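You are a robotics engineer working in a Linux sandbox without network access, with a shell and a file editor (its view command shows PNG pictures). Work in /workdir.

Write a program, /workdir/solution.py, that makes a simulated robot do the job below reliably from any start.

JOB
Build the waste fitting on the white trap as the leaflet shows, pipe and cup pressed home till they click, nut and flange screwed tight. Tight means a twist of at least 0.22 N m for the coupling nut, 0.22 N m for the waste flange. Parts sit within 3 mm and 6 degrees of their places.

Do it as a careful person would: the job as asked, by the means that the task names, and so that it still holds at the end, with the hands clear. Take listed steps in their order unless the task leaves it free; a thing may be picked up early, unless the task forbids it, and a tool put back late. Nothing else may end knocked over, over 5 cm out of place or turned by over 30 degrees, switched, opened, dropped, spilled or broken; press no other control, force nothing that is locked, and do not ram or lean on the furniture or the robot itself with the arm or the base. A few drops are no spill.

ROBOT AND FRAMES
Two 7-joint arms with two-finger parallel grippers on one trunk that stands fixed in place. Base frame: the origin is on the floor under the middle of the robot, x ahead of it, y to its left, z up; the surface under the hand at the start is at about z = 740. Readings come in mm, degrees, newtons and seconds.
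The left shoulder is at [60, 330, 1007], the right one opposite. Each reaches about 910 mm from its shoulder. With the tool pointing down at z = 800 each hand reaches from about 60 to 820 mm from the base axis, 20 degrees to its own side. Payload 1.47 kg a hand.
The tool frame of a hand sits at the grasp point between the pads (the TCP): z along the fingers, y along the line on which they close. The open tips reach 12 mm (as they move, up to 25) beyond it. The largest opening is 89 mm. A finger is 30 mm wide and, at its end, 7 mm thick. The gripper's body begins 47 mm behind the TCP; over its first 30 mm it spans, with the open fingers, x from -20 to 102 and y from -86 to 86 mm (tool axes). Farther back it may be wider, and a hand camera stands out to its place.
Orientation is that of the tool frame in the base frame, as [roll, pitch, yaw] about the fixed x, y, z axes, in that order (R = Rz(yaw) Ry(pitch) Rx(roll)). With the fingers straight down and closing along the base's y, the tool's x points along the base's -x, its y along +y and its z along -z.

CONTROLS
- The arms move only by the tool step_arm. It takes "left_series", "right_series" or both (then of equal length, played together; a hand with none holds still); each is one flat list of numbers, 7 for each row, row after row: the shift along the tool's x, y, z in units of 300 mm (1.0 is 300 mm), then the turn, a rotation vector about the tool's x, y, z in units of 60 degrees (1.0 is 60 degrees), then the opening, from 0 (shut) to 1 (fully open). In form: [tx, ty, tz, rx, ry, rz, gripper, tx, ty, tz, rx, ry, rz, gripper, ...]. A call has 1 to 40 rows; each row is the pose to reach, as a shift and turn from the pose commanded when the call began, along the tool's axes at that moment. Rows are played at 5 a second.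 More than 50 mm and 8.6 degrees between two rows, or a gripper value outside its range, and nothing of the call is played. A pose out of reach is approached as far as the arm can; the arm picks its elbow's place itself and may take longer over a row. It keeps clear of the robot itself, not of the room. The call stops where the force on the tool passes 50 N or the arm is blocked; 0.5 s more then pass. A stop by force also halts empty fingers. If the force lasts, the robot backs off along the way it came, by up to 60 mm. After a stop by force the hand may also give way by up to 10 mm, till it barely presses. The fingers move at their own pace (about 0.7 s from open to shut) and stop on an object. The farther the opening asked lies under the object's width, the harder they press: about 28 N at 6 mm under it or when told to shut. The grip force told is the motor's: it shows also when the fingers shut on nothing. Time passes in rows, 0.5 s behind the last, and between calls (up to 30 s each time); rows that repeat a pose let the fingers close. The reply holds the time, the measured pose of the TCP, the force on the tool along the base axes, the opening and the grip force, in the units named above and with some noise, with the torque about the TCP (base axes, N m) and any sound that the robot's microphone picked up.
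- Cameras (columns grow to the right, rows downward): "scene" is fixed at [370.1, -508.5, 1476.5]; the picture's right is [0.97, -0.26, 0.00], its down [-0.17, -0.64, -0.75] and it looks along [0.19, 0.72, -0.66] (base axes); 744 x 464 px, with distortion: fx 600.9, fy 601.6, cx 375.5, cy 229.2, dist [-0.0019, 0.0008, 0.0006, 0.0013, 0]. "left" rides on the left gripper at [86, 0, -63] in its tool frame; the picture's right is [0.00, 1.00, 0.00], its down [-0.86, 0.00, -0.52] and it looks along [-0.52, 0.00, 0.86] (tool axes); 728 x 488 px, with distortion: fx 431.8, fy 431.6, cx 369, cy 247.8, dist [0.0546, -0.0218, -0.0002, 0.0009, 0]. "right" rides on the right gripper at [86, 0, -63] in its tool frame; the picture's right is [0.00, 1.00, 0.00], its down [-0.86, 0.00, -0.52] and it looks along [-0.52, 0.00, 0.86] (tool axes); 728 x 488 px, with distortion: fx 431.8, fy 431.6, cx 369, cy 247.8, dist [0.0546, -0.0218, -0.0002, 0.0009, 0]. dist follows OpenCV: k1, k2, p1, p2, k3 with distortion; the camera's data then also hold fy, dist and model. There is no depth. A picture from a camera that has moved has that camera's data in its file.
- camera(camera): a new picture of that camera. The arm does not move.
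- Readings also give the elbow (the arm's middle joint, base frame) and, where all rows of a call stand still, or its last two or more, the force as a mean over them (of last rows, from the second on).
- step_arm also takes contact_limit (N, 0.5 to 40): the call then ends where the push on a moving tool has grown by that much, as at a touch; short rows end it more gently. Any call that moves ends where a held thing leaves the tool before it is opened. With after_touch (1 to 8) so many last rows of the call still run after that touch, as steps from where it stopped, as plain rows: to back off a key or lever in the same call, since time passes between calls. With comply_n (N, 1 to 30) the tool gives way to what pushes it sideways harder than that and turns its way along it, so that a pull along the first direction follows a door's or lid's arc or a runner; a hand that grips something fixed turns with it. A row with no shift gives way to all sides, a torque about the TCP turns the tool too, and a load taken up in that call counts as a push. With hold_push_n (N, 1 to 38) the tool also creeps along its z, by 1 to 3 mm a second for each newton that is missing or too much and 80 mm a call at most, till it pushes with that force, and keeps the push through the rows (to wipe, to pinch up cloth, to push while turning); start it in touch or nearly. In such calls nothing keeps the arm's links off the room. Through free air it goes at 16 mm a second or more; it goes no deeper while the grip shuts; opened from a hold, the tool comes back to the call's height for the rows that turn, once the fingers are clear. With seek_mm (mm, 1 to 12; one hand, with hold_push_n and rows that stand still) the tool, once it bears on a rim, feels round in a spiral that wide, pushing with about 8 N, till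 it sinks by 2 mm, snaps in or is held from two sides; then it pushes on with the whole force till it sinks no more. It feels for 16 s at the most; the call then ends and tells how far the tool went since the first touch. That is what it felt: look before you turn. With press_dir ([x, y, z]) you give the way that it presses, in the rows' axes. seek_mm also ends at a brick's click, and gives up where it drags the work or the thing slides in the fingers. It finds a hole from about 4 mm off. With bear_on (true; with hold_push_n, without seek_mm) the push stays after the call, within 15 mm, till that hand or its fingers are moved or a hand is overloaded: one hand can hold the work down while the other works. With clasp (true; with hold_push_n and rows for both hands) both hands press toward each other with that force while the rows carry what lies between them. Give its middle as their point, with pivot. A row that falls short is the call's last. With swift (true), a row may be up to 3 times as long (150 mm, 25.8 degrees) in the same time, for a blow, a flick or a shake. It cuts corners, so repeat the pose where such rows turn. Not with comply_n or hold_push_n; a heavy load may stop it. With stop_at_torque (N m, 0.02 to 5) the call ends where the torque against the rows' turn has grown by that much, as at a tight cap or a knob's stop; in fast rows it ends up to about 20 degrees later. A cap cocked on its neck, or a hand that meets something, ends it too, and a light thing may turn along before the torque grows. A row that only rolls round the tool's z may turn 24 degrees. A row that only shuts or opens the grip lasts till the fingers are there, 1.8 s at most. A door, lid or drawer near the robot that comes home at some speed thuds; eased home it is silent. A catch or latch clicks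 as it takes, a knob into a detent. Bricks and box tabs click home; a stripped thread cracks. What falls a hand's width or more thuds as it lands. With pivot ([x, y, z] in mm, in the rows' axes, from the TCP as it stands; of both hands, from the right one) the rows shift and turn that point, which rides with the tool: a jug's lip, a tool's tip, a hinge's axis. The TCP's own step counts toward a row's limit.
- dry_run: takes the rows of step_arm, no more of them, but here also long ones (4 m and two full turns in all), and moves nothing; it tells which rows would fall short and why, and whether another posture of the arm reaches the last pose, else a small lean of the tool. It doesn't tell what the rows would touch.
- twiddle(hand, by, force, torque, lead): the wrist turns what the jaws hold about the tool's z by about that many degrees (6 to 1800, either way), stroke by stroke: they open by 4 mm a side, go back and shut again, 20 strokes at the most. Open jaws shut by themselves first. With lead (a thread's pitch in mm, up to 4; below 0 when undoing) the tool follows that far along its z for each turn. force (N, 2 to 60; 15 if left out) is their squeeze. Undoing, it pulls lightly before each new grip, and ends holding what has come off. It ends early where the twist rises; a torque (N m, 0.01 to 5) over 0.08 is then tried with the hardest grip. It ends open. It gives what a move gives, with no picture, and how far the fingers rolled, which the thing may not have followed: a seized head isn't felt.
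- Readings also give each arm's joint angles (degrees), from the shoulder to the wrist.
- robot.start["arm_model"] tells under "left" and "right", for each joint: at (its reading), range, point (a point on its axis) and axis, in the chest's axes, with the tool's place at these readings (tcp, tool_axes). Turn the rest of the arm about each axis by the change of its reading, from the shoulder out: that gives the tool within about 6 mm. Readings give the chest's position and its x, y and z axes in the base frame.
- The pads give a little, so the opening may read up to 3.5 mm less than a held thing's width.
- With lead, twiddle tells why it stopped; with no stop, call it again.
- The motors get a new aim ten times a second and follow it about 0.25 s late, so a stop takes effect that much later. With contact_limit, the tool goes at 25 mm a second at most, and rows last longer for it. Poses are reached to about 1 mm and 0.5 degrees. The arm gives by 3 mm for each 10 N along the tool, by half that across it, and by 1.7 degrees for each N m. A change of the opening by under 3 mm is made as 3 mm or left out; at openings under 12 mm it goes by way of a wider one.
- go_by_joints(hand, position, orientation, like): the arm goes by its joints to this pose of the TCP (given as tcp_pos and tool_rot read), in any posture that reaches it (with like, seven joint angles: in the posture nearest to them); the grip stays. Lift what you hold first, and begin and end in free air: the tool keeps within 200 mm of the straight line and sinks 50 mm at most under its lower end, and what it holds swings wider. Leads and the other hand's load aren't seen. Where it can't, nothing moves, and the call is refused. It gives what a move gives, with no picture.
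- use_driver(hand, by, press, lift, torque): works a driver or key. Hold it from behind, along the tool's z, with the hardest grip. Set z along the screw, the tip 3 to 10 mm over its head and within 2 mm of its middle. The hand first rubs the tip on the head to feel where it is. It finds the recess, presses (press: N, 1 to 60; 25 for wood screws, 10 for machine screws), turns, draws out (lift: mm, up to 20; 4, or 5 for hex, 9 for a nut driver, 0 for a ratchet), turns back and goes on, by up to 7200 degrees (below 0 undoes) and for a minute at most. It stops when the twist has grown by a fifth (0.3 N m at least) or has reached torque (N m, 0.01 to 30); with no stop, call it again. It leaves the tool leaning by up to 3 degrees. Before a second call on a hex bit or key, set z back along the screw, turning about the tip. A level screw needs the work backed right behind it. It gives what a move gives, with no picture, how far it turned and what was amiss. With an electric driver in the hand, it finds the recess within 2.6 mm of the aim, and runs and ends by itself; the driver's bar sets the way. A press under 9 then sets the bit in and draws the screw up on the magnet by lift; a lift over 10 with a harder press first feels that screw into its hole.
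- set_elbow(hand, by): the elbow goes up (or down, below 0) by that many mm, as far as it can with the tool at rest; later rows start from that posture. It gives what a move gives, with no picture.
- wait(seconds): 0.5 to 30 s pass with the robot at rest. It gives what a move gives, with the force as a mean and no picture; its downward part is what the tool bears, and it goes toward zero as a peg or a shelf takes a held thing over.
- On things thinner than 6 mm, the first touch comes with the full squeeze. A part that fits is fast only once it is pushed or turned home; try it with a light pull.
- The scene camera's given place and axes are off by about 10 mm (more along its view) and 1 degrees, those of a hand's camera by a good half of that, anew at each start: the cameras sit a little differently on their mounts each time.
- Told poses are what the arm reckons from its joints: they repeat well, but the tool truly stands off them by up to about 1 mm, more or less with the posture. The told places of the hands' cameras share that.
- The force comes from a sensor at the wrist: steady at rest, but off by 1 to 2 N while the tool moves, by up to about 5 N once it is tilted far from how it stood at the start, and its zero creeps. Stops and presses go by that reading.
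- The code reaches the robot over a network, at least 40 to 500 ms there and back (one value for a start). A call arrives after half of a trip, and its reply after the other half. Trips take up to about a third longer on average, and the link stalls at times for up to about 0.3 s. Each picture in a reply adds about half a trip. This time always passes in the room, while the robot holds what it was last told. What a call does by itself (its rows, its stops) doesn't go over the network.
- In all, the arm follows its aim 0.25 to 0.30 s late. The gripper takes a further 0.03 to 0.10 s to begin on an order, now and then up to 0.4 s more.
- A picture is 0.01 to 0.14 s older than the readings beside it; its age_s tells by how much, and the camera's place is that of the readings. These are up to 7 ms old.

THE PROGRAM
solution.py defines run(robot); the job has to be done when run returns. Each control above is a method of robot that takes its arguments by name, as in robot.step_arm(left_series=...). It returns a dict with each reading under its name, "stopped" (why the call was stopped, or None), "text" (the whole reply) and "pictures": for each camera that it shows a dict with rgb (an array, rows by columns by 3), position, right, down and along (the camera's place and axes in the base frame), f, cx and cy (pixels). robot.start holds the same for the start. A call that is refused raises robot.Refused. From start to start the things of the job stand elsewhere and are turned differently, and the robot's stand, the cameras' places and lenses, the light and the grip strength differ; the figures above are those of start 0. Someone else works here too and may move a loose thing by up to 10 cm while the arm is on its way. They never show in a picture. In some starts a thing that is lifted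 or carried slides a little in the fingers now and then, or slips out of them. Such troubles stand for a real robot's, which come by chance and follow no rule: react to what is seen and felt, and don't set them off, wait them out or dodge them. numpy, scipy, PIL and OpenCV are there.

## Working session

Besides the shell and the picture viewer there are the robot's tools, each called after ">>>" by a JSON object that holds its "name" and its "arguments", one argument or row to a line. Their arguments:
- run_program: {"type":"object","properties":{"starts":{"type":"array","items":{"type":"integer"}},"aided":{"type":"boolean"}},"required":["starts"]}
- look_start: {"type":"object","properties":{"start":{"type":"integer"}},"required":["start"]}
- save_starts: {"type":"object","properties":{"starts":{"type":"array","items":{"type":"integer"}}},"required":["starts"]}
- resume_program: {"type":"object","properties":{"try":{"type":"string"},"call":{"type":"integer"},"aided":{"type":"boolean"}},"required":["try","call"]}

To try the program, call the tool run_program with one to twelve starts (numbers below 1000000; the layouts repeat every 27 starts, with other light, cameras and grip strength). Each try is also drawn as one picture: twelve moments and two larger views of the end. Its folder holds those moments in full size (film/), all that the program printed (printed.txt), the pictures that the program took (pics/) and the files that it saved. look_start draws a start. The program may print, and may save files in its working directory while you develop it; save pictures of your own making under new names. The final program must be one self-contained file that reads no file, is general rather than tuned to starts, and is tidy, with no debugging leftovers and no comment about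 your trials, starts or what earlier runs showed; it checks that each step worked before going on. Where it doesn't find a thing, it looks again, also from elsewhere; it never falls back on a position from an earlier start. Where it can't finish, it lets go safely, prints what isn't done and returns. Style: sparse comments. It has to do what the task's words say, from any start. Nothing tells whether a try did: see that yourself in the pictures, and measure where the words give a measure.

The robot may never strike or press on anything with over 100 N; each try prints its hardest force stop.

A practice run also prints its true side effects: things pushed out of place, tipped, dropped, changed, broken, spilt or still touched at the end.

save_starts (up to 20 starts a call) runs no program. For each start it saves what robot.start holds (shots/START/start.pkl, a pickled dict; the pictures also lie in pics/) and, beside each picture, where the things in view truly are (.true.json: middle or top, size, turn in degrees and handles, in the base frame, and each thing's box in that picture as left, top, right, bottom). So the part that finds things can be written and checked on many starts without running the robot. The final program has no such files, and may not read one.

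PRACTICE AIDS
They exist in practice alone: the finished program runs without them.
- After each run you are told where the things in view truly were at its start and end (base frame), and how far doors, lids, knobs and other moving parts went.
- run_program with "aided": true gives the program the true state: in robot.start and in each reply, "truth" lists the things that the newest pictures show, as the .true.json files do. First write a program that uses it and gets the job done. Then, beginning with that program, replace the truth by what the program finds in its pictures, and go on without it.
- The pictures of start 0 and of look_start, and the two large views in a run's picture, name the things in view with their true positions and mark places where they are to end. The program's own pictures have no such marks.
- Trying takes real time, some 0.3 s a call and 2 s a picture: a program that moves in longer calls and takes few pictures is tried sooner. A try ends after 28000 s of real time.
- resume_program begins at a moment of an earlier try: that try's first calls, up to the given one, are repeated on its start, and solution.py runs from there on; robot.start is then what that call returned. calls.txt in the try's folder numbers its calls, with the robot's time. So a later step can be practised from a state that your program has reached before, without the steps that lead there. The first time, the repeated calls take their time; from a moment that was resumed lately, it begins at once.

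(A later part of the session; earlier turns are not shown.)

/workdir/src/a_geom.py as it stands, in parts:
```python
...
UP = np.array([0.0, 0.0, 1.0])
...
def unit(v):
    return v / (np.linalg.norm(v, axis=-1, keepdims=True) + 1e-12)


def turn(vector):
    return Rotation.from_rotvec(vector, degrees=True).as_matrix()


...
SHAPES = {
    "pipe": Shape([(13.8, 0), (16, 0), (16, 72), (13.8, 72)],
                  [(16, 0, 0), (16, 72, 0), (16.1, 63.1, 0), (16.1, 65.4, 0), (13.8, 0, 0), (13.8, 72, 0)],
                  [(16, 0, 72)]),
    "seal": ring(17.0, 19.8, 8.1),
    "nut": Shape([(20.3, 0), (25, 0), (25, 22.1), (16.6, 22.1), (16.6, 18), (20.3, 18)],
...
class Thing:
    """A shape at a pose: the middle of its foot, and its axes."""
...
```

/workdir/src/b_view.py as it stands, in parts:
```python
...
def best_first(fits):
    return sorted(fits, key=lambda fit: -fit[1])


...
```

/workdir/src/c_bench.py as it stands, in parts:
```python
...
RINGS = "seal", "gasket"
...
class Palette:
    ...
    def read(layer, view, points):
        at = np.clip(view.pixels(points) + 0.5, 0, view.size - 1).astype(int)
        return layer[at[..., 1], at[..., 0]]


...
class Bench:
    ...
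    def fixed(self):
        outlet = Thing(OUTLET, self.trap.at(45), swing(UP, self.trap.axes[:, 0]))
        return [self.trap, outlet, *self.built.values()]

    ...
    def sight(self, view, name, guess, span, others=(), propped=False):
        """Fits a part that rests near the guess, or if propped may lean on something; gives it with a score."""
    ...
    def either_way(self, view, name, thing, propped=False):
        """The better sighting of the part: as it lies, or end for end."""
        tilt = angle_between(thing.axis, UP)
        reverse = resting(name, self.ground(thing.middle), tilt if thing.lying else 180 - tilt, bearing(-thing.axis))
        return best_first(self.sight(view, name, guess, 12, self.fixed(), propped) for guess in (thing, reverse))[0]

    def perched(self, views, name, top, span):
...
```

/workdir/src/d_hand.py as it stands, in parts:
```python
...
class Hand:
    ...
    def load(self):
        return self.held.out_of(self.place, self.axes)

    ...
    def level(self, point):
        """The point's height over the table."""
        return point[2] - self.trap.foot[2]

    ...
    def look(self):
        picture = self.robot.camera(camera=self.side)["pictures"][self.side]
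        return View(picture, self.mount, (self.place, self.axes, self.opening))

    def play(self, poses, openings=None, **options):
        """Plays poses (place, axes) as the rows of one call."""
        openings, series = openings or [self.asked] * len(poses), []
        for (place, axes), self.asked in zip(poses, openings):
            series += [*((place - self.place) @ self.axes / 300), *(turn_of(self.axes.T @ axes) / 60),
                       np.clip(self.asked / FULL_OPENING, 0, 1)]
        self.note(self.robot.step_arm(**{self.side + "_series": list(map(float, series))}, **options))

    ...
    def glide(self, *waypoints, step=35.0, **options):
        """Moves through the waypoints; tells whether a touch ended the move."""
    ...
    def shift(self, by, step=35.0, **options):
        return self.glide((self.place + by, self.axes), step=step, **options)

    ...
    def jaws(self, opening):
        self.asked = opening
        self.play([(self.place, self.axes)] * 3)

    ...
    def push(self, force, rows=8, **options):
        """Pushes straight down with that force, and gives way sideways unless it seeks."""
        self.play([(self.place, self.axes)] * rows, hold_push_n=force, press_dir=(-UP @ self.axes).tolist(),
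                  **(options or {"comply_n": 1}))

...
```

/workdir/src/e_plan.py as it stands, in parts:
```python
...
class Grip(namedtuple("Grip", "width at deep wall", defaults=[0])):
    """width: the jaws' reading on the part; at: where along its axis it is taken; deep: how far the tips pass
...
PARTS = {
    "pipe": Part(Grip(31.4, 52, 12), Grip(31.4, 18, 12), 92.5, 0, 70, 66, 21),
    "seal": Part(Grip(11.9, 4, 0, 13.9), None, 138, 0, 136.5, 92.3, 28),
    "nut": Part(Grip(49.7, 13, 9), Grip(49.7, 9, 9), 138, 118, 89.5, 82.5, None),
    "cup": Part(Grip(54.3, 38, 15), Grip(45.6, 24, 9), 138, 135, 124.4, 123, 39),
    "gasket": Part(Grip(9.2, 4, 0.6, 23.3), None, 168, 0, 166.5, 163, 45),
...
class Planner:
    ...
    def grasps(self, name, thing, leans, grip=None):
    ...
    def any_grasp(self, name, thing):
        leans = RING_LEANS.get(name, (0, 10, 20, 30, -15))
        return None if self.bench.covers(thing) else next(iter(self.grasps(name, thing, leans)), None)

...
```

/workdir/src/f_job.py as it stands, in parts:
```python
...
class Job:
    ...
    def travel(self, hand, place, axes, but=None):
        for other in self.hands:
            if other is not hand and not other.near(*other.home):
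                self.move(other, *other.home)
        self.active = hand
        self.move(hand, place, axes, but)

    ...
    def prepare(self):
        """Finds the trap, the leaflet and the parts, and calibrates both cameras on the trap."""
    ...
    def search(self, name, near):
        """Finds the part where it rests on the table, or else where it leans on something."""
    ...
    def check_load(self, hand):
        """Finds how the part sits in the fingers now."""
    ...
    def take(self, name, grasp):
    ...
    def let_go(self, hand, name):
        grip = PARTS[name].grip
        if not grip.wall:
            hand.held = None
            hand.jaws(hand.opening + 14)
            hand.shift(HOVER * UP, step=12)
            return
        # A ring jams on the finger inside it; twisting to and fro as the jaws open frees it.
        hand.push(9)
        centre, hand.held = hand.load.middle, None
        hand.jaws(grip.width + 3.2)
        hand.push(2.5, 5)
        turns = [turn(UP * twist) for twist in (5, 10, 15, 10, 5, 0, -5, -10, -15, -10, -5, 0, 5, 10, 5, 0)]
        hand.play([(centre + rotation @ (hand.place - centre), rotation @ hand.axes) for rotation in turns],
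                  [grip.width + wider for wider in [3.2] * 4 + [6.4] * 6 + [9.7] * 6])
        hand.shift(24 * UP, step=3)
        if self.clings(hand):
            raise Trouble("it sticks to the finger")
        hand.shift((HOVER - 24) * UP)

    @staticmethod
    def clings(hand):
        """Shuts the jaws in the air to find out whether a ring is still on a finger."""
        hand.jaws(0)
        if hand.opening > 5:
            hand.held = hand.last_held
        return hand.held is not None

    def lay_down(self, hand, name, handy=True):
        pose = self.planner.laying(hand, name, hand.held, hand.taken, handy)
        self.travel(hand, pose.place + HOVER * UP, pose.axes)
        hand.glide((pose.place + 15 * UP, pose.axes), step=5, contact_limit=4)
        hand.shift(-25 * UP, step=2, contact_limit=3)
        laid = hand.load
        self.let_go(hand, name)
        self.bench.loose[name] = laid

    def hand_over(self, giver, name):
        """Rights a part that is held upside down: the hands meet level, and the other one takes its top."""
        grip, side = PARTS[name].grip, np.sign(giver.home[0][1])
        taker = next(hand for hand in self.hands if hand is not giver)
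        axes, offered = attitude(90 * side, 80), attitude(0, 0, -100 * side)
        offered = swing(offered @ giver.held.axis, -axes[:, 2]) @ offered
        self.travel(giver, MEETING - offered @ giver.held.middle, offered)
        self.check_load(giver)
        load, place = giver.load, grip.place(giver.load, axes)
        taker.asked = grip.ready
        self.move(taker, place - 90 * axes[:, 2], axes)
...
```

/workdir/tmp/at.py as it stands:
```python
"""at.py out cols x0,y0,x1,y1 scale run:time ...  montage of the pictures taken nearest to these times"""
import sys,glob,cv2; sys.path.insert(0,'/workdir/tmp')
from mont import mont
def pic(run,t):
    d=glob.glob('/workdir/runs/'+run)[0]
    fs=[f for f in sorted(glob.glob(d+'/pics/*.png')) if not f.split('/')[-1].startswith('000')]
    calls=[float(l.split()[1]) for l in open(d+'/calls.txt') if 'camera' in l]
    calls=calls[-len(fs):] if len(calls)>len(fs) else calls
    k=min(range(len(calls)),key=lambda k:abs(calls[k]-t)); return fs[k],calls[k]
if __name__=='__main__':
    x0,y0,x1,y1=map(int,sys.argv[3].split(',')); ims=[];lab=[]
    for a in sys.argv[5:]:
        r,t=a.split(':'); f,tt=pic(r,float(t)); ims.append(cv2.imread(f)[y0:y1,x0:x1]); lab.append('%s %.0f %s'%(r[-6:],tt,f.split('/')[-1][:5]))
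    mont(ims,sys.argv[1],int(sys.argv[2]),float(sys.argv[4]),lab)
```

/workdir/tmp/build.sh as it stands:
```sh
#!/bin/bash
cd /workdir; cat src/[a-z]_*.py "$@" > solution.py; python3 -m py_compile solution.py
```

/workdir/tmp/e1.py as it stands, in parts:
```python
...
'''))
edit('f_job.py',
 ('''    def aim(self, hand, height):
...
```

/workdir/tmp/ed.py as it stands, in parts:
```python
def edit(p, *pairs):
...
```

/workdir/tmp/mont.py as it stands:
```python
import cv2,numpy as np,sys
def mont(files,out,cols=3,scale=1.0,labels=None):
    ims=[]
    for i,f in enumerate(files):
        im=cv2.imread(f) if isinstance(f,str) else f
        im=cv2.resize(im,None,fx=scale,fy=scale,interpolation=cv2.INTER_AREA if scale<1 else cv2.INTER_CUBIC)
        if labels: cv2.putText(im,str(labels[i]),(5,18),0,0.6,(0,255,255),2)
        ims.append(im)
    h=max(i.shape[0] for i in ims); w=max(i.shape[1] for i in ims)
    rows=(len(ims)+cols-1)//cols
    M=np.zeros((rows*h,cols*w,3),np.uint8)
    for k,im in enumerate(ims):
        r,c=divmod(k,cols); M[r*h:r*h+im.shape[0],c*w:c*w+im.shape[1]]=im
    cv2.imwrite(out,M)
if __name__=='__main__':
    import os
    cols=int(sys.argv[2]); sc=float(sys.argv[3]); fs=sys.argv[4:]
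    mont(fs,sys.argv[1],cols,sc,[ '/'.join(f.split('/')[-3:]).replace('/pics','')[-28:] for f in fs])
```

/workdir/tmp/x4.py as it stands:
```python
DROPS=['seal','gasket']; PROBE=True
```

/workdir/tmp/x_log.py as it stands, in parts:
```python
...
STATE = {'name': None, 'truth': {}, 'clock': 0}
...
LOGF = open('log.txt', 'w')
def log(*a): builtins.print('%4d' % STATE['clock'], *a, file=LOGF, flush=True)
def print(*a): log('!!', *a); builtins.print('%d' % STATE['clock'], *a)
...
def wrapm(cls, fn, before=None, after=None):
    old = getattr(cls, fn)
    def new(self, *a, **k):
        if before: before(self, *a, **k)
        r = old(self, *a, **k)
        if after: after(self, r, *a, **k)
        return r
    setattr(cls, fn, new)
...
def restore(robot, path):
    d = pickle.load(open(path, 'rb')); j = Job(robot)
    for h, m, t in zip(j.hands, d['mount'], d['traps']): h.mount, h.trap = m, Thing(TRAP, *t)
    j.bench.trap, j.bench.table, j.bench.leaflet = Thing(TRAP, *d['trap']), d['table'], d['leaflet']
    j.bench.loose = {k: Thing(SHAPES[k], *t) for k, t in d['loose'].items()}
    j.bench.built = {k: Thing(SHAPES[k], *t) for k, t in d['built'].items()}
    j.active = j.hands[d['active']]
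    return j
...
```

```bash
cd /workdir && awk '$2>333 && $2<342' runs/086_start231/calls.txt; grep -m3 "let go" runs/086_start230/log.txt | cut -c1-120; grep -B4 -m1 sticks runs/086_start230/log.txt | cut -c1-120;  awk '$2>448 && $2<456' runs/086_start230/calls.txt; cat > tmp/x_free.py <<'EOF'

def run(robot):
    j = restore(robot, '/workdir/runs/%s/state_seal.pkl' % RUN); name = STATE['name'] = 'seal'
    hand = j.active = min(j.hands, key=lambda h: h.opening); hand.asked = 0
    j.bench.loose.pop('seal', None)
    def true():
        hand.look(); t = STATE['truth']['seal']; return ((np.array(t['centre']) - hand.place) @ hand.axes).round(1), t['tilt']
    c, _ = true(); log('ring', c)
    hand.held = hand.last_held = Thing(SHAPES['seal'], c + [0, 0, 4], np.diag([1., -1, -1]))
    grip = PARTS[name].grip
    hand.push(9)
    centre, hand.held = hand.load.middle, None
    hand.jaws(grip.width + 3.2)
    for f in (14, 20, 26, 32):
        hand.push(f, 6); log('ring', *true())
    hand.push(2.5, 5)
    turns = [turn(UP * twist) for twist in (5, 10, 15, 10, 5, 0, -5, -10, -15, -10, -5, 0, 5, 10, 5, 0)]
    hand.play([(centre + rotation @ (hand.place - centre), rotation @ hand.axes) for rotation in turns],
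              [grip.width + wider for wider in [3.2] * 4 + [6.4] * 6 + [9.7] * 6]); log('ring', *true())
    hand.shift(24 * UP, step=3); log('ring', *true())
    LOGF.flush(); builtins.print(open('log.txt').read())
EOF
echo "RUN='086_start231'" > tmp/x4.py; tmp/build.sh tmp/x_log.py tmp/x4.py tmp/x_free.py
```

```text
165 334.7 s step_arm
166 337.4 s step_arm
167 339.6 s step_arm
168 341.4 s step_arm
 129   let go r [588.5 156.6 868.9] [149. -45.  -1.] w31.2 F[0.  0.8 0.2] [ 0.5  0.4 68.1]
 327   let go r [450.9 -29.3 769.5] [45.  0. -1.] w11.5 F[-0.2 -0.2  0.2] [-139.  -189.9    9.1]
 452   let go l [411.2  -9.8 769.4] [-45.   0.  -0.] w11.5 F[-0.4  0.1  0.7] [-179.5 -149.8    7.7]
 452   let go l [411.2  -9.8 769.4] [-45.   0.  -0.] w11.5 F[-0.4  0.1  0.7] [-179.5 -149.8    7.7]
 454   push 9  tips [-188.3 -160.8    4.4] w 11.5 [-0.8  0.6  9.6]
 458   push 2.5  tips [-188.  -161.1    4.6] w 14.4 [ 0.8 -0.4  2.7]
 465   shut w 11.5 low corner 27.3 [-0.1  0.1  0.1]
 465 !! seal: it sticks to the finger
225 450.1 s step_arm
226 452.7 s step_arm
227 454.8 s step_arm
```

>>> {"name": "resume_program", "arguments": {
  "try": "086_start231",
  "call": 166,
  "aided": true
}}

```text
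start 231: the program ran to its end; ended at 357 s after 16 calls; force stops 0; side effects: none; picture: runs/087_start231/film.png
truly, at the start (base frame, mm): pipe seal middle [552.0, -9.0, 744.0], turned -93.0 degrees; waste gasket middle [634.0, -167.0, 744.0], turned 172.0 degrees; basin plug middle [673.0, -285.0, 755.0], turned 38.0 degrees; tail pipe middle [747.0, 221.0, 756.0], turned -139.0 degrees; coupling nut middle [550.0, -82.0, 751.0], turned -116.0 degrees; waste cup middle [684.0, 138.0, 762.0], turned -172.0 degrees; waste flange middle [439.0, -32.0, 754.0], turned -65.0 degrees
truly, at the end (base frame, mm): pipe seal middle [502.0, 38.0, 744.0], turned -92.0 degrees; waste gasket middle [634.0, -167.0, 744.0], turned 172.0 degrees; basin plug middle [673.0, -285.0, 755.0], turned 38.0 degrees; tail pipe middle [650.0, 0.0, 842.0], turned 74.0 degrees; coupling nut middle [550.0, -82.0, 751.0], turned -116.0 degrees; waste cup middle [684.0, 138.0, 762.0], turned -172.0 degrees; waste flange middle [439.0, -32.0, 754.0], turned -65.0 degrees; leaflet middle [937.0, -47.0, 873.0], turned -93.0 degrees
 337 ring [ 0.6 13.2 25.3]
 339   push 9  tips [-157.6   52.4    5.1] w 11.1 [0.2 0.5 7.9]
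 343   push 14  tips [-153.6   51.7    4.1] w 16.4 [ 2.3 -1.3 12.6]
 343 ring [-0.3 12.4 24.5] 0
 345   push 20  tips [-152.4   50.6    2.6] w 18.1 [ 0.7 -0.7 19. ]
 345 ring [-0.4 10.8 23. ] 0
 347   push 26  tips [-152.2   50.5    1.9] w 18.5 [-1.9 -1.5 25.9]
 347 ring [-0.4 10.6 22.3] 0
 349   push 32  tips [-153.    51.2    1.2] w 16.8 [ 0.6  0.4 31.6]
 349 ring [-0.4 11.6 21.6] 0
 351   >> ['stopped in row 4 (right hand): the held thing left the tool']
 351   push 2.5  tips [-157.1   47.6    2. ] w 14.7 [-0.2  0.1  1.1]
 355 ring [ 0.1 12.3 21.9] 0
 357 ring [ 0.  11.4 45.8] 0
```

```bash
cd /workdir/tmp && python3 - <<'EOF'
from ed import edit
edit('c_bench.py',
('''        return best_first(self.sight(view, name, guess, 12, self.fixed(), propped) for guess in (thing, reverse))[0]
''', '''        guesses = [thing] if name in RINGS else [thing, reverse]
        return best_first(self.sight(view, name, guess, 12, self.fixed(), propped) for guess in guesses)[0]
'''))
edit('f_job.py',
('''        # A ring jams on the finger inside it; twisting to and fro as the jaws open frees it.
''', '''        # A ring jams on the finger inside it; pressing down and twisting as the jaws open frees it.
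'''),
('''        hand.push(2.5, 5)
        turns''', '''        for force in (14, 22, 30, 2.5) if hand.level(centre) < 30 else (2.5,):
            hand.push(force, 5)
        turns'''))
EOF
cat > x_lay.py <<'EOF'

def run(robot):
    j = Job(robot); j.prepare(); out = []
    for name in RINGS:
        STATE['name'] = name; log('==', name)
        for rep in range(4 if name == 'seal' else 2):
            try:
                if not j.holder:
                    j.search(name, j.bench.last_seen[name])
                    j.take(name, j.planner.any_grasp(name, j.bench.loose[name]))
                hand = j.holder
                j.travel(hand, *hand.home); j.check_load(hand); w = hand.opening
                j.lay_down(hand, name, False); j.bench.last_seen[name] = j.bench.loose[name].middle
                out.append('%s w%.1f ok' % (name, w))
            except (Trouble, robot.Refused) as e: out.append('%s %s' % (name, e)); j.active.shift(40 * UP); j.upset.add(name)
        if j.holder: break
        for share in (0.8, 0.65):
            try:
                j.search(name, j.bench.last_seen[name])
                thing = j.bench.loose[name]; grip = Grip(2 * thing.shape.radius, 4, 3)
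                g = j.planner.grasps(name, thing, (0,), grip)[0]; hand = g.hand; hand.asked = grip.ready
                j.travel(hand, g.place + 40 * UP, g.axes); hand.glide((g.place, g.axes), step=4, contact_limit=4)
                hand.jaws(grip.width * share); w = hand.opening; tip = hand.level(hand.tips); hand.look()
                hand.shift(12 * UP, step=4); hand.look(); z = STATE['truth'][name]['centre'][2]
                hand.shift(-10 * UP, step=4); hand.jaws(grip.ready); hand.shift(40 * UP)
                out.append('pinch %s w%.1f tip%.1f z%s' % (share, w, tip, z))
            except (Trouble, robot.Refused) as e: out.append('pinch %s' % e)
    builtins.print(' | '.join(out))
EOF
cd ..; tmp/build.sh tmp/x_log.py tmp/x_lay.py
```

```text
(no output)
```

>>> {"name": "run_program", "arguments": {
  "starts": [230,231,223,161],
  "aided": true
}}

```text
start 230: the program ran to its end; ended at 239 s after 120 calls; force stops 0; side effects: wa seal is still touched; picture: runs/088_start230/film.png
truly, at the start (base frame, mm): pipe seal middle [496.0, 194.0, 744.0], turned 169.0 degrees; waste gasket middle [693.0, 47.0, 744.0], turned 70.0 degrees; basin plug middle [752.0, -102.0, 755.0], turned -120.0 degrees; tail pipe middle [416.0, 197.0, 756.0], turned -91.0 degrees; coupling nut middle [482.0, 81.0, 751.0], turned 17.0 degrees; waste cup middle [638.0, -98.0, 762.0], turned -113.0 degrees; waste flange middle [587.0, -215.0, 754.0], turned -28.0 degrees
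truly, at the end (base frame, mm): pipe seal middle [414.0, -320.0, 807.0], turned 148.0 degrees; basin plug middle [752.0, -102.0, 755.0], turned -120.0 degrees; tail pipe middle [416.0, 197.0, 756.0], turned -91.0 degrees; coupling nut middle [482.0, 81.0, 751.0], turned 17.0 degrees; waste cup middle [638.0, -98.0, 762.0], turned -113.0 degrees; waste flange middle [587.0, -215.0, 754.0], turned -28.0 degrees
seal it sticks to the finger | seal it sticks to the finger | seal it sticks to the finger | seal it sticks to the finger

start 231: the program ran to its end; ended at 227 s after 112 calls; force stops 0; side effects: wa seal is still touched; picture: runs/088_start231/film.png
truly, at the start (base frame, mm): pipe seal middle [552.0, -9.0, 744.0], turned -93.0 degrees; waste gasket middle [634.0, -167.0, 744.0], turned 172.0 degrees; basin plug middle [673.0, -285.0, 755.0], turned 38.0 degrees; tail pipe middle [747.0, 221.0, 756.0], turned -139.0 degrees; coupling nut middle [550.0, -82.0, 751.0], turned -116.0 degrees; waste cup middle [684.0, 138.0, 762.0], turned -172.0 degrees; waste flange middle [439.0, -32.0, 754.0], turned -65.0 degrees
truly, at the end (base frame, mm): pipe seal middle [414.0, -320.0, 807.0], turned -134.0 degrees; waste gasket middle [634.0, -167.0, 744.0], turned 172.0 degrees; basin plug middle [673.0, -285.0, 755.0], turned 38.0 degrees; tail pipe middle [747.0, 221.0, 756.0], turned -139.0 degrees; coupling nut middle [550.0, -82.0, 751.0], turned -116.0 degrees; waste cup middle [684.0, 138.0, 762.0], turned -172.0 degrees; waste flange middle [439.0, -32.0, 754.0], turned -65.0 degrees
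seal it sticks to the finger | seal it sticks to the finger | seal it sticks to the finger | seal it sticks to the finger

start 223: the program ran to its end; ended at 493 s after 225 calls; force stops 0; side effects: wa seal is still touched; picture: runs/088_start223/film.png
truly, at the start (base frame, mm): pipe seal middle [538.0, -33.0, 744.0], turned 121.0 degrees; waste gasket middle [443.0, 113.0, 744.0], turned 151.0 degrees; basin plug middle [552.0, -147.0, 755.0], turned -155.0 degrees; tail pipe middle [526.0, 138.0, 756.0], turned 55.0 degrees; coupling nut middle [499.0, 380.0, 751.0], turned 77.0 degrees; waste cup middle [529.0, -239.0, 762.0], turned 150.0 degrees; waste flange middle [680.0, -66.0, 754.0], turned -9.0 degrees
truly, at the end (base frame, mm): pipe seal middle [412.0, -320.0, 807.0], turned 60.0 degrees; waste gasket middle [443.0, 113.0, 744.0], turned 151.0 degrees; basin plug middle [552.0, -147.0, 755.0], turned -155.0 degrees; tail pipe middle [526.0, 138.0, 756.0], turned 55.0 degrees; coupling nut middle [499.0, 380.0, 751.0], turned 77.0 degrees; waste cup middle [529.0, -239.0, 762.0], turned 150.0 degrees
seal it slipped out of the fingers | seal it is not to be found | seal it sticks to the finger | seal it sticks to the finger

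start 161: the program crashed; ended at 96 s after 40 calls; force stops 0; side effects: none; picture: runs/088_start161/film.png
truly, at the start (base frame, mm): pipe seal middle [801.0, 234.0, 744.0], turned -97.0 degrees; waste gasket middle [640.0, 189.0, 744.0], turned 169.0 degrees; basin plug middle [722.0, -92.0, 755.0], turned 14.0 degrees; tail pipe middle [727.0, 100.0, 756.0], turned -43.0 degrees; coupling nut middle [463.0, -12.0, 751.0], turned -135.0 degrees; waste cup middle [531.0, -310.0, 762.0], turned 139.0 degrees; waste flange middle [672.0, -196.0, 754.0], turned -118.0 degrees
truly, at the end (base frame, mm): pipe seal middle [801.0, 234.0, 744.0], turned -97.0 degrees; waste gasket middle [640.0, 189.0, 744.0], turned 169.0 degrees; tail pipe middle [727.0, 100.0, 756.0], turned -43.0 degrees; coupling nut middle [463.0, -12.0, 751.0], turned -135.0 degrees; leaflet middle [899.0, -43.0, 873.0], turned -97.0 degrees
Traceback (most recent call last):
  File "solution.py", line 1770, in run
    j.take(name, j.planner.any_grasp(name, j.bench.loose[name]))
    ~~~~~~^^^^^^^^^^^^^^^^^^^^^^^^^^^^^^^^^^^^^^^^^^^^^^^^^^^^^^
  File "solution.py", line 1709, in new
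    if before: before(self, *a, **k)
               ~~~~~~^^^^^^^^^^^^^^^
  File "solution.py", line 1722, in <lambda>
    wrapm(Job, 'take', lambda j, n, g: log('take', g.hand.side, g.place, attitude_of(g.axes).round(), 'effort %.0f' % g.effort))
                                                   ^^^^^^
AttributeError: 'NoneType' object has no attribute 'hand'
```

```bash
cd /workdir && cp tmp/solution_final1.py solution.py
```

```text
(no output)
```

```bash
cd /workdir && sed -n '/== seal/,$p' runs/088_start230/log.txt | cut -c1-150 | head -36; sed -n '/== seal/,$p' runs/088_start223/log.txt | cut -c1-150 | head -30; cd tmp; python3 at.py m.png 2 200,200,560,488 2 088_start230:100 088_start230:140 088_start231:100 088_start231:140
```

```text
  67 == seal
  87   repose [ 22. -29. -30. 131. -14.  75.  -1.]
  91 loose seal(496,194) pipe(416,197,t90 b149) nut(481,81) gasket(693,47) cup(638,-98) flange(588,-214) plug(753,-101)
  91 take right [489.3 206.4 768.5] [30. -0.  0.] effort 1
 110   touch True low corner 0.9 [0.  0.1 0.2]
 116   shut w 11.5 low corner 5.1 [-0.2  0.  -0.3]
 117   load [-0.6  0.3 -0.3] turn 0.2 [0.76, 0.77] w 11.5 err [ 0.1 -0.8 -0.3] tilt 0/0
 124   load [-0.1 -0.2 -0.2] turn 0.2 [0.83, 0.84] w 11.5 err [-0.6 -0.3  0.2] tilt 1/0
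 124 lay down
 132   let go r [ 417.9 -306.5  768.3] [10.  0.  0.] w11.5 F[-0.2 -0.1  0.5] [-180.5 -470.1    0.3]
 134   push 9  tips [-180.9 -456.     4.1] w 11.3 [0.7 1.2 7. ]
 137   push 14  tips [-177.6 -458.5    2.4] w 16.1 [ 0.9 -1.9 12. ]
 139   push 22  tips [-177.9 -458.7    1. ] w 16.8 [-1.2  0.4 21.7]
 140   push 30  tips [-177.9 -457.7    0.8] w 15.6 [-0.8  1.3 29.9]
 142   >> ['stopped in row 4 (right hand): the held thing left the tool']
 142   push 2.5  tips [-183.4 -458.5    1.4] w 14.9 [ 0.1  0.  -0.1]
 149   shut w 11.5 low corner 24.8 [ 0.  -0.4  0. ]
 153   load [-0.5 -0.1 -3.6] turn 0.5 [0.24, 0.84] w 11.5 err [-0.7 -0.5 -0.6] tilt 0/1
 153 lay down
 161   let go r [ 418.3 -306.5  765.6] [10.  0.  0.] w11.5 F[-0.2 -0.2  0.1] [-179.7 -469.8    0.6]
 163   push 9  tips [-181.5 -456.3    1.2] w 11.5 [-0.5 -0.7  7.5]
 167   push 14  tips [-180.4 -456.7    0.9] w 15.1 [-0.3 -0.2 11.7]
 168   push 22  tips [-180.4 -456.7    0.9] w 15.1 [-1.2 -0.7 22.4]
 170   push 30  tips [-180.4 -456.8    0.8] w 15.6 [ 1.2 -1.3 25.8]
 171   push 2.5  tips [-186.2 -457.2    1.5] w 14.9 [ 1.  -0.7  2.6]
 179   shut w 11.5 low corner 24.3 [-0.1 -0.2 -0.2]
 183   load [-0.2 -0.1 -4. ] turn 0.5 [0.25, 0.84] w 11.5 err [-0.  -0.4 -0.1] tilt 1/1
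 183 lay down
 191   let go r [ 418.2 -306.7  765.2] [10.  0.  0.] w11.5 F[ 0.  -0.1  0. ] [-179.7 -470.1    0.6]
 193   push 9  tips [-181.5 -456.2    1.1] w 11.5 [-1.3 -0.8 10.6]
 197   push 14  tips [-181.3 -456.3    1.1] w 14.9 [-1.4 -0.2 13.7]
 198   push 22  tips [-181.3 -456.4    1.1] w 15.1 [-1.9 -0.6 22.4]
 200   push 30  tips [-181.3 -456.3    1. ] w 15.6 [-0.1 -1.7 29.4]
 201   push 2.5  tips [-186.4 -456.7    1.1] w 14.9 [ 1.5 -0.7  3.1]
 209   shut w 11.5 low corner 23.5 [-0.1 -0.2 -0.2]
 212   load [-0.3 -0.1 -3.7] turn 0.4 [0.22, 0.84] w 11.5 err [-0.7 -0.8 -0.2] tilt 1/1
  70 == seal
  88 loose seal(537,-33) gasket(443,113) cup(528,-240) plug(551,-147) nut(498,379) pipe(525,138,t90 b81) flange(679,-66)
  88 take right [544.8 -45.9 768.2] [30. -0.  0.] effort 0
 101   touch True low corner 0.0 [ 0.2 -0.1  0.1]
 108   shut w 10.8 low corner 4.0 [ 0.2 -0.1 -0.1]
 110   load [-0.1  0.  -0.3] turn 0.6 [0.82, 0.82] w 10.8 err [-0.2  0.2  0.3] tilt 1/0
 120   >> ['heard: thud']
 120 loose gasket(444,113) cup(528,-240) plug(551,-147) nut(498,379) pipe(525,138,t90 b81) flange(679,-66)
 130 loose gasket(443,113) flange(680,-67) pipe(527,137,t90 b80) cup(528,-239) plug(552,-147) nut(498,379)
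 161 loose gasket(443,112) nut(498,380) cup(529,-239) flange(679,-66) pipe(525,138,t90 b81) plug(553,-147)
 197 loose pipe(526,138,t90 b81) nut(498,380) flange(680,-66) gasket(443,112) cup(529,-240) plug(553,-147)
 228 loose gasket(443,112) pipe(525,138,t90 b81) nut(498,380) flange(680,-66) cup(529,-239) plug(552,-147)
 243   repose [ 69. -60. -54. 128. -45.  96.  29.]
 263   repose [ -0.  -9.  36. 139. -18.  34.  58.]
 286   repose [ 34.  42. -40.  81.  15.  48.  34.]
 310   repose [-20.  -4.  46. 134. -22.  35.  60.]
 316   repose [ 32. -32. -48. 152. -13.  35. -37.]
 335   repose [-40. -36.  48. 150.  18.  40.  32.]
 341   repose [ 58. -49. -52. 129. -36.  87.  20.]
 347 loose gasket(444,113) cup(528,-240) plug(551,-147) pipe(525,138,t90 b81) nut(498,380) flange(680,-66)
 358 loose gasket(443,113) flange(680,-67) pipe(527,137,t90 b80) cup(527,-240) plug(552,-147) nut(498,380)
 361   repose [ 25.  12.  29. 100. -29.  72. 102.]
 392 loose gasket(443,112) nut(498,380) flange(679,-66) cup(529,-239) pipe(525,138,t90 b81) seal(489,-579) plug(553,-147)
 405   repose [ 59. -49. -52. 129. -37.  87.  20.]
 411   confirm True turned 0 [0.22, 0.23] err [-0.5 -0.2 -0.4] tilt 0/0
 411 take right [ 483.5 -590.3  768.5] [-30.  -0.   0.] effort 0
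 422   touch True low corner 0.3 [ 0.  -0.7  0. ]
 427   shut w 11.6 low corner 4.3 [ 0.3 -0.4 -0.2]
 429   load [-0.1  0.2 -0. ] turn 0.4 [0.81, 0.81] w 11.6 err [-0.8  0.1  0.5] tilt 1/0
 432   load [-0.1  0.  -0.2] turn 0.0 [0.82, 0.83] w 11.6 err [-0.4 -0.3 -0.2] tilt 0/0
```

View /workdir/tmp/m.png

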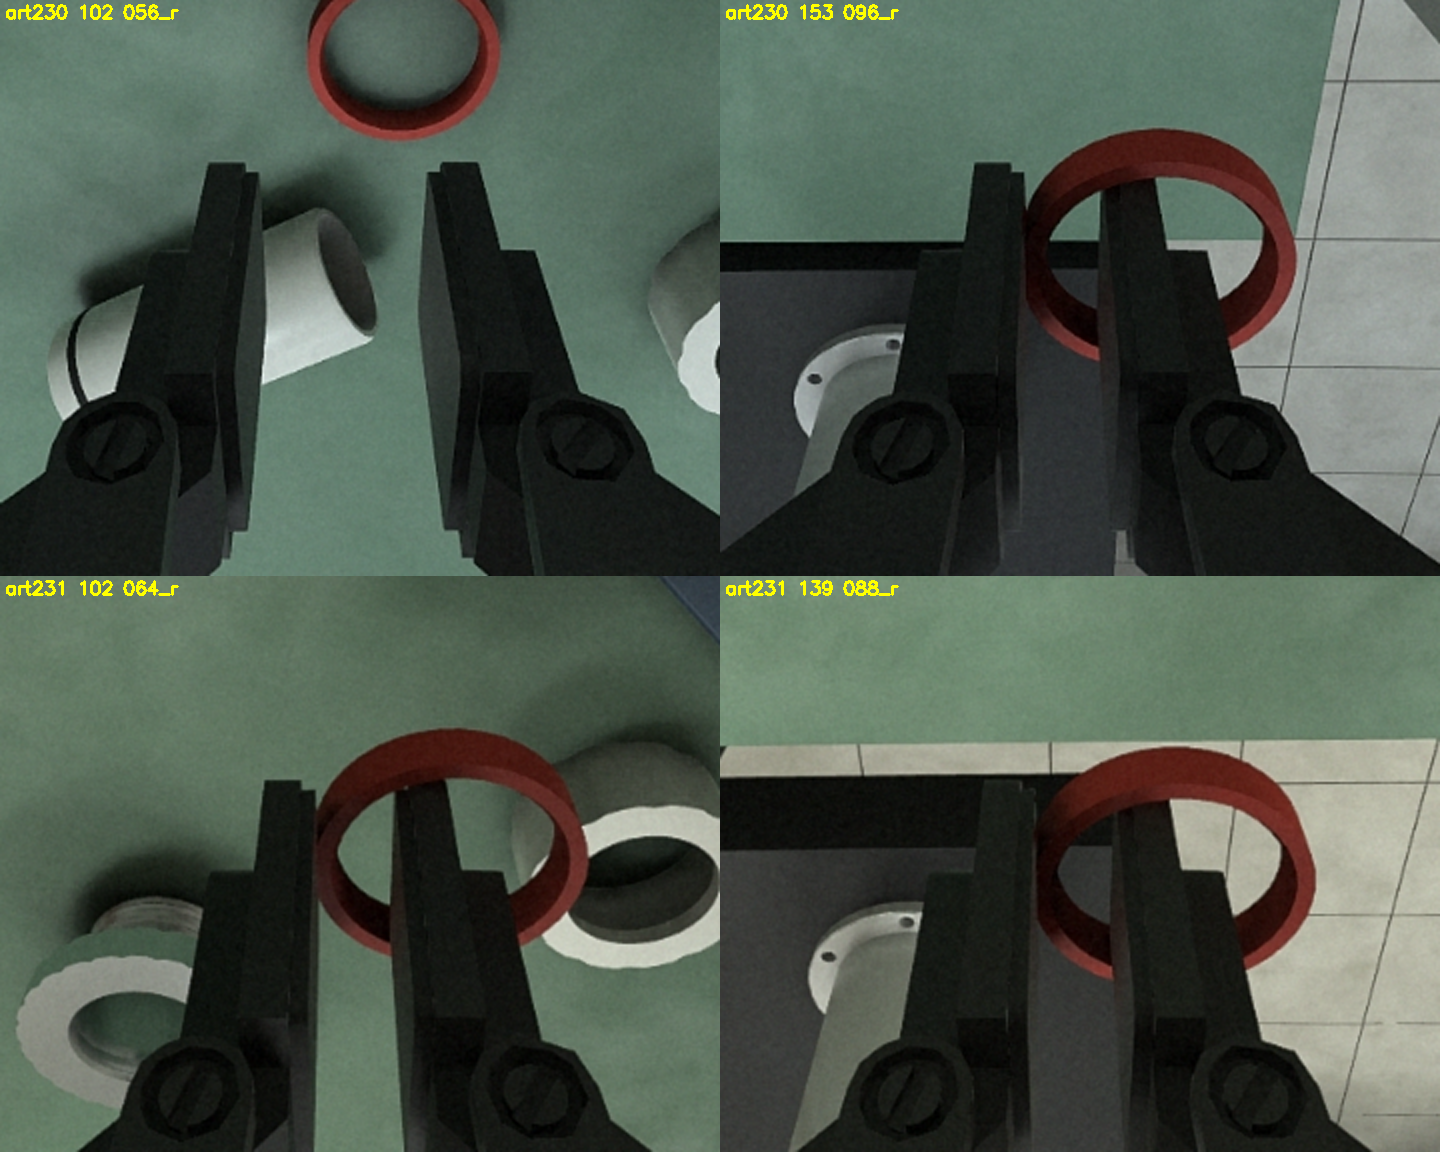

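```bash
cd /workdir/tmp && python3 - <<'EOF'
from ed import edit
edit('f_job.py',
('''        # A ring jams on the finger inside it; pressing down and twisting as the jaws open frees it.
''', '''        hand.shift(24 * UP, step=3)
''', '''        self.unjam(hand, grip)
'''),
('''    @staticmethod
    def clings(hand):''', '''    @staticmethod
    def unjam(hand, grip):
        """Frees a ring from the finger inside it: wiped along the table, or twisted to and fro on the stack."""
        on_table = hand.level(hand.load.middle) < 30
        hand.push(4 if on_table else 9)
        centre, hand.held = hand.load.middle, None
        if on_table:
            way = unit((centre - hand.place) * [1, 1, 0])
            hand.jaws(grip.width + 9.7)
            for force in (5, 9, 14, 20):
                hand.play([(hand.place + 1.2 * k * way, hand.axes) for k in range(1, 7)], hold_push_n=force)
            return hand.push(1.5, 4)
        hand.jaws(grip.width + 3.2)
        hand.push(2.5, 5)
        turns = [turn(UP * twist) for twist in (5, 10, 15, 10, 5, 0, -5, -10, -15, -10, -5, 0, 5, 10, 5, 0)]
        hand.play([(centre + rotation @ (hand.place - centre), rotation @ hand.axes) for rotation in turns],
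                  [grip.width + wider for wider in [3.2] * 4 + [6.4] * 6 + [9.7] * 6])

    @staticmethod
    def clings(hand):'''))
s=open('x_lay.py').read()
s=s.replace("def run(robot):","wrapm(Hand, 'play', after=lambda h, r, *a, **k: list(k) == ['hold_push_n'] and log('  wipe', k, h.tips - h.trap.foot, h.opening, h.force))\ndef run(robot):")
open('x_lay.py','w').write(s)
EOF
sed -n '/def let_go/,/def clings/p' ../src/f_job.py | head -20; python3 - <<'EOF'
import glob,cv2
from at import pic
from mont import mont
fs=[pic('088_start223',t)[0] for t in (146,150,178,182,214,217,378,381)]
mont([cv2.imread(f) for f in fs],'/workdir/tmp/m.png',2,0.9,[f[-14:] for f in fs])
EOF
cd ..; tmp/build.sh tmp/x_log.py tmp/x_lay.py
```

```text
    def let_go(self, hand, name):
        grip = PARTS[name].grip
        if not grip.wall:
            hand.held = None
            hand.jaws(hand.opening + 14)
            hand.shift(HOVER * UP, step=12)
            return
        self.unjam(hand, grip)
        hand.shift(24 * UP, step=3)
        if self.clings(hand):
            raise Trouble("it sticks to the finger")
        hand.shift((HOVER - 24) * UP)

    @staticmethod
    def unjam(hand, grip):
        """Frees a ring from the finger inside it: wiped along the table, or twisted to and fro on the stack."""
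        on_table = hand.level(hand.load.middle) < 30
        hand.push(4 if on_table else 9)
        centre, hand.held = hand.load.middle, None
        if on_table:
```

View /workdir/tmp/m.png

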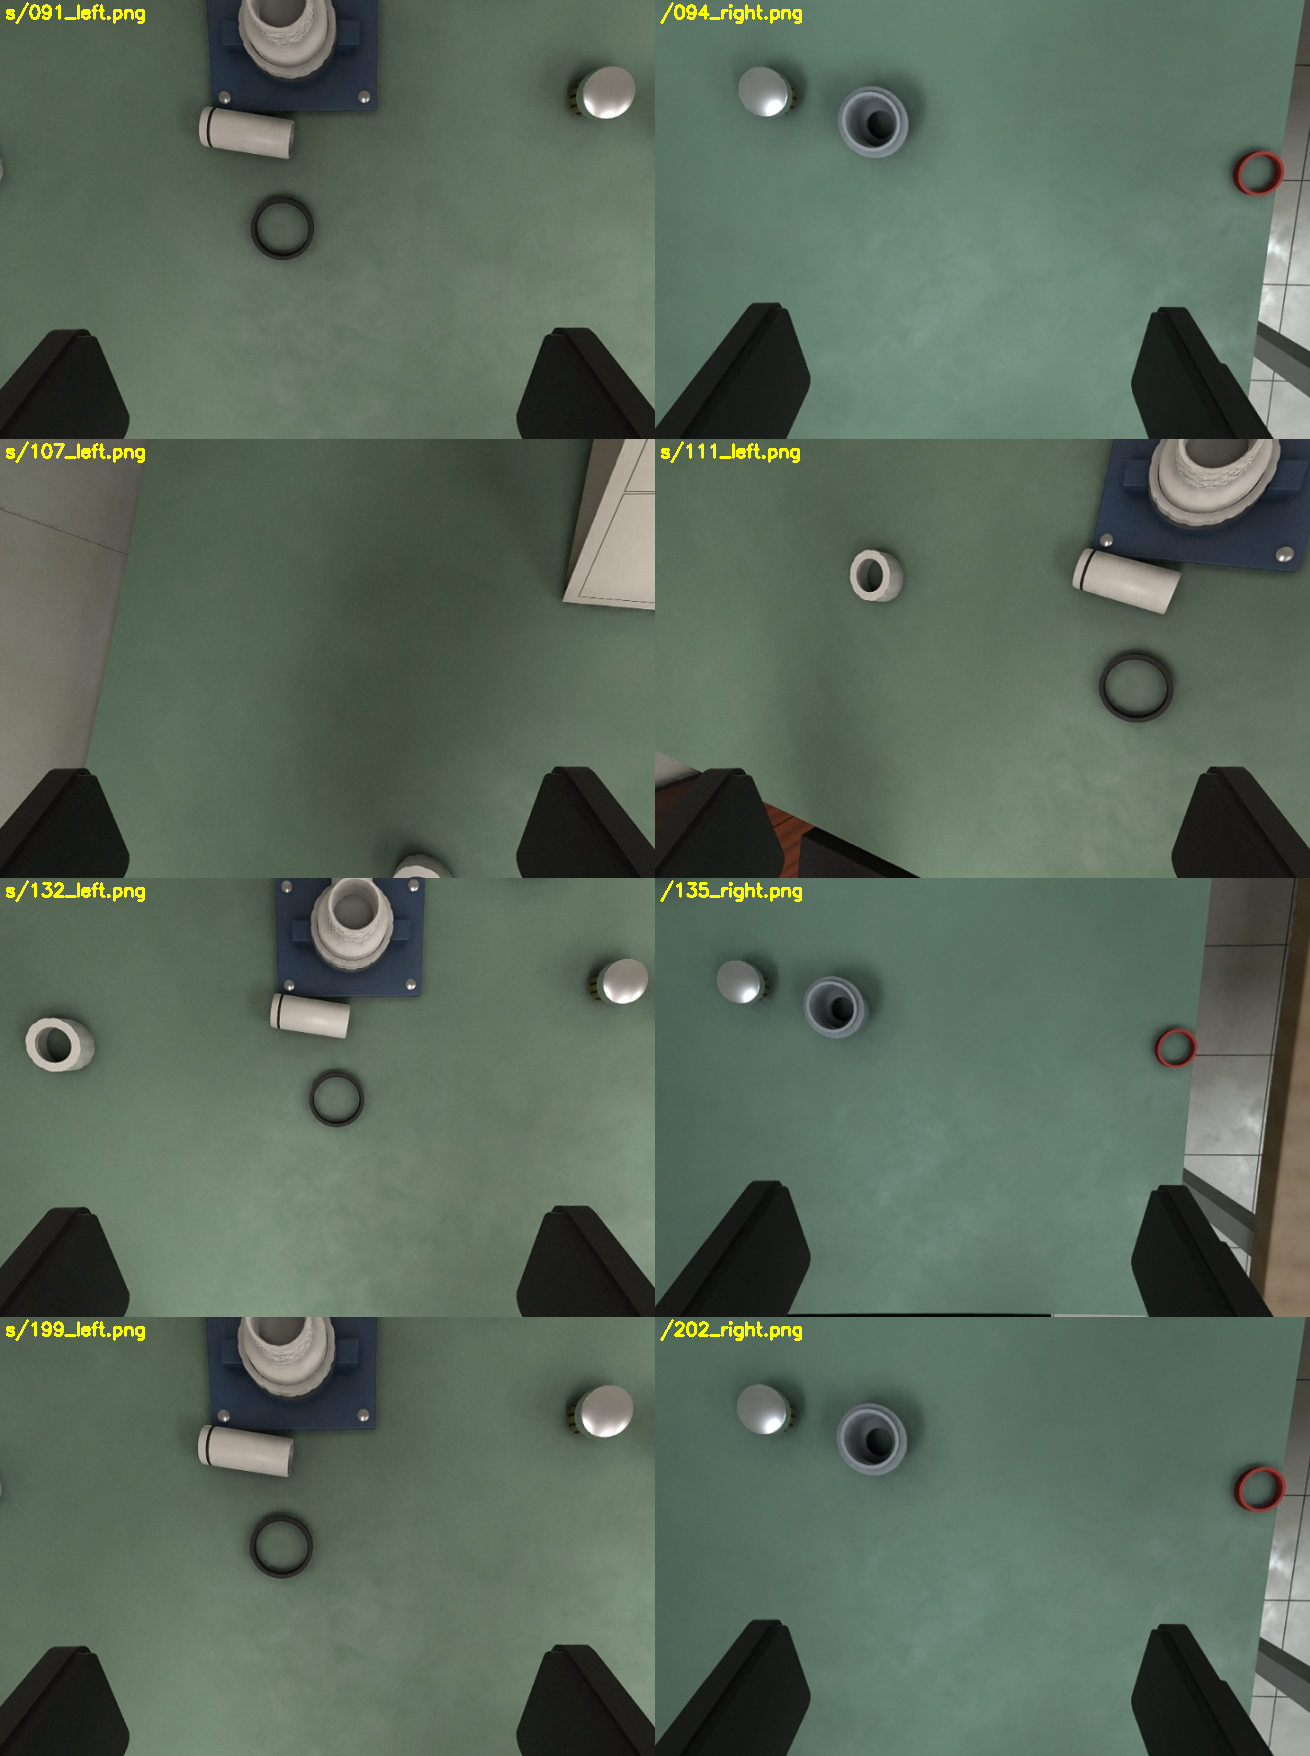

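>>> {"name": "run_program", "arguments": {
  "starts": [230,231,223,134],
  "aided": true
}}

```text
start 230: the program ran to its end; ended at 460 s after 276 calls; force stops 1, the hardest at 50 N; side effects: none; picture: runs/089_start230/film.png
truly, at the start (base frame, mm): pipe seal middle [496.0, 194.0, 744.0], turned 169.0 degrees; waste gasket middle [693.0, 47.0, 744.0], turned 70.0 degrees; basin plug middle [752.0, -102.0, 755.0], turned -120.0 degrees; tail pipe middle [416.0, 197.0, 756.0], turned -91.0 degrees; coupling nut middle [482.0, 81.0, 751.0], turned 17.0 degrees; waste cup middle [638.0, -98.0, 762.0], turned -113.0 degrees; waste flange middle [587.0, -215.0, 754.0], turned -28.0 degrees
truly, at the end (base frame, mm): pipe seal middle [422.0, -346.0, 744.0], turned 152.0 degrees; waste gasket middle [429.0, 333.0, 744.0], turned 99.0 degrees; tail pipe middle [416.0, 197.0, 756.0], turned -91.0 degrees; waste cup middle [638.0, -98.0, 762.0], turned -113.0 degrees
seal w11.5 ok | seal w11.5 ok | seal w11.5 ok | seal w11.5 ok | pinch 0.8 w32.4 tip0.8 z744.0 | pinch 0.65 w26.4 tip0.7 z744.0 | gasket w9.6 ok | gasket w9.6 ok | pinch 0.8 w45.6 tip0.2 z746.0 | pinch 0.65 w37.7 tip0.5 z754.0

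start 231: the program ran to its end; ended at 441 s after 271 calls; force stops 0; side effects: none; picture: runs/089_start231/film.png
truly, at the start (base frame, mm): pipe seal middle [552.0, -9.0, 744.0], turned -93.0 degrees; waste gasket middle [634.0, -167.0, 744.0], turned 172.0 degrees; basin plug middle [673.0, -285.0, 755.0], turned 38.0 degrees; tail pipe middle [747.0, 221.0, 756.0], turned -139.0 degrees; coupling nut middle [550.0, -82.0, 751.0], turned -116.0 degrees; waste cup middle [684.0, 138.0, 762.0], turned -172.0 degrees; waste flange middle [439.0, -32.0, 754.0], turned -65.0 degrees
truly, at the end (base frame, mm): pipe seal middle [427.0, -337.0, 744.0], turned -139.0 degrees; waste gasket middle [503.0, -252.0, 744.0], turned 157.0 degrees; basin plug middle [673.0, -285.0, 755.0], turned 38.0 degrees; tail pipe middle [747.0, 221.0, 756.0], turned -139.0 degrees; coupling nut middle [550.0, -82.0, 751.0], turned -116.0 degrees; waste cup middle [684.0, 138.0, 762.0], turned -172.0 degrees; waste flange middle [439.0, -32.0, 754.0], turned -65.0 degrees
seal w11.5 ok | seal w11.5 ok | seal w11.5 ok | seal w11.5 ok | pinch 0.8 w31.9 tip0.2 z751.0 | pinch 0.65 w26.5 tip0.6 z744.0 | gasket w8.8 ok | gasket w9.2 ok | pinch 0.8 w45.1 tip0.5 z744.0 | pinch 0.65 w35.7 tip0.2 z754.0

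start 223: the program ran to its end; ended at 490 s after 270 calls; force stops 0; side effects: none; picture: runs/089_start223/film.png
truly, at the start (base frame, mm): pipe seal middle [538.0, -33.0, 744.0], turned 121.0 degrees; waste gasket middle [443.0, 113.0, 744.0], turned 151.0 degrees; basin plug middle [552.0, -147.0, 755.0], turned -155.0 degrees; tail pipe middle [526.0, 138.0, 756.0], turned 55.0 degrees; coupling nut middle [499.0, 380.0, 751.0], turned 77.0 degrees; waste cup middle [529.0, -239.0, 762.0], turned 150.0 degrees; waste flange middle [680.0, -66.0, 754.0], turned -9.0 degrees
truly, at the end (base frame, mm): pipe seal middle [423.0, -290.0, 744.0], turned 90.0 degrees; waste gasket middle [584.0, -295.0, 744.0], turned 116.0 degrees; basin plug middle [552.0, -147.0, 755.0], turned -155.0 degrees; tail pipe middle [526.0, 138.0, 756.0], turned 55.0 degrees; coupling nut middle [499.0, 380.0, 751.0], turned 77.0 degrees; waste cup middle [529.0, -239.0, 762.0], turned 150.0 degrees; tape measure middle [950.0, -400.0, 773.0], turned -115.0 degrees
seal w10.8 ok | seal w12.0 ok | seal w11.6 ok | seal w11.6 ok | pinch 0.8 w32.0 tip1.0 z744.0 | pinch 0.65 w26.4 tip0.4 z745.0 | gasket w9.2 ok | gasket w9.2 ok | pinch 0.8 w45.6 tip0.1 z744.0 | pinch 0.65 w35.2 tip0.2 z755.0

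start 134: the program crashed; ended at 93 s after 40 calls; force stops 0; side effects: none; picture: runs/089_start134/film.png
truly, at the start (base frame, mm): pipe seal middle [801.0, 234.0, 744.0], turned -97.0 degrees; waste gasket middle [640.0, 189.0, 744.0], turned 169.0 degrees; basin plug middle [722.0, -92.0, 755.0], turned 14.0 degrees; tail pipe middle [727.0, 100.0, 756.0], turned -43.0 degrees; coupling nut middle [463.0, -12.0, 751.0], turned -135.0 degrees; waste cup middle [531.0, -310.0, 762.0], turned 139.0 degrees; waste flange middle [672.0, -196.0, 754.0], turned -118.0 degrees
truly, at the end (base frame, mm): pipe seal middle [801.0, 234.0, 744.0], turned -97.0 degrees; waste gasket middle [640.0, 189.0, 744.0], turned 169.0 degrees; basin plug middle [722.0, -92.0, 755.0], turned 14.0 degrees; tail pipe middle [727.0, 100.0, 756.0], turned -43.0 degrees; coupling nut middle [463.0, -12.0, 751.0], turned -135.0 degrees; waste cup middle [531.0, -310.0, 762.0], turned 139.0 degrees; waste flange middle [672.0, -196.0, 754.0], turned -118.0 degrees; leaflet middle [899.0, -43.0, 873.0], turned -97.0 degrees; contact glue tube middle [940.0, 550.0, 815.0], turned -70.0 degrees
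Traceback (most recent call last):
  File "solution.py", line 1781, in run
    j.take(name, j.planner.any_grasp(name, j.bench.loose[name]))
    ~~~~~~^^^^^^^^^^^^^^^^^^^^^^^^^^^^^^^^^^^^^^^^^^^^^^^^^^^^^^
  File "solution.py", line 1719, in new
    if before: before(self, *a, **k)
               ~~~~~~^^^^^^^^^^^^^^^
  File "solution.py", line 1732, in <lambda>
    wrapm(Job, 'take', lambda j, n, g: log('take', g.hand.side, g.place, attitude_of(g.axes).round(), 'effort %.0f' % g.effort))
                                                   ^^^^^^
AttributeError: 'NoneType' object has no attribute 'hand'
```

```bash
cd /workdir && cp tmp/solution_final1.py solution.py
```

```text
(no output)
```

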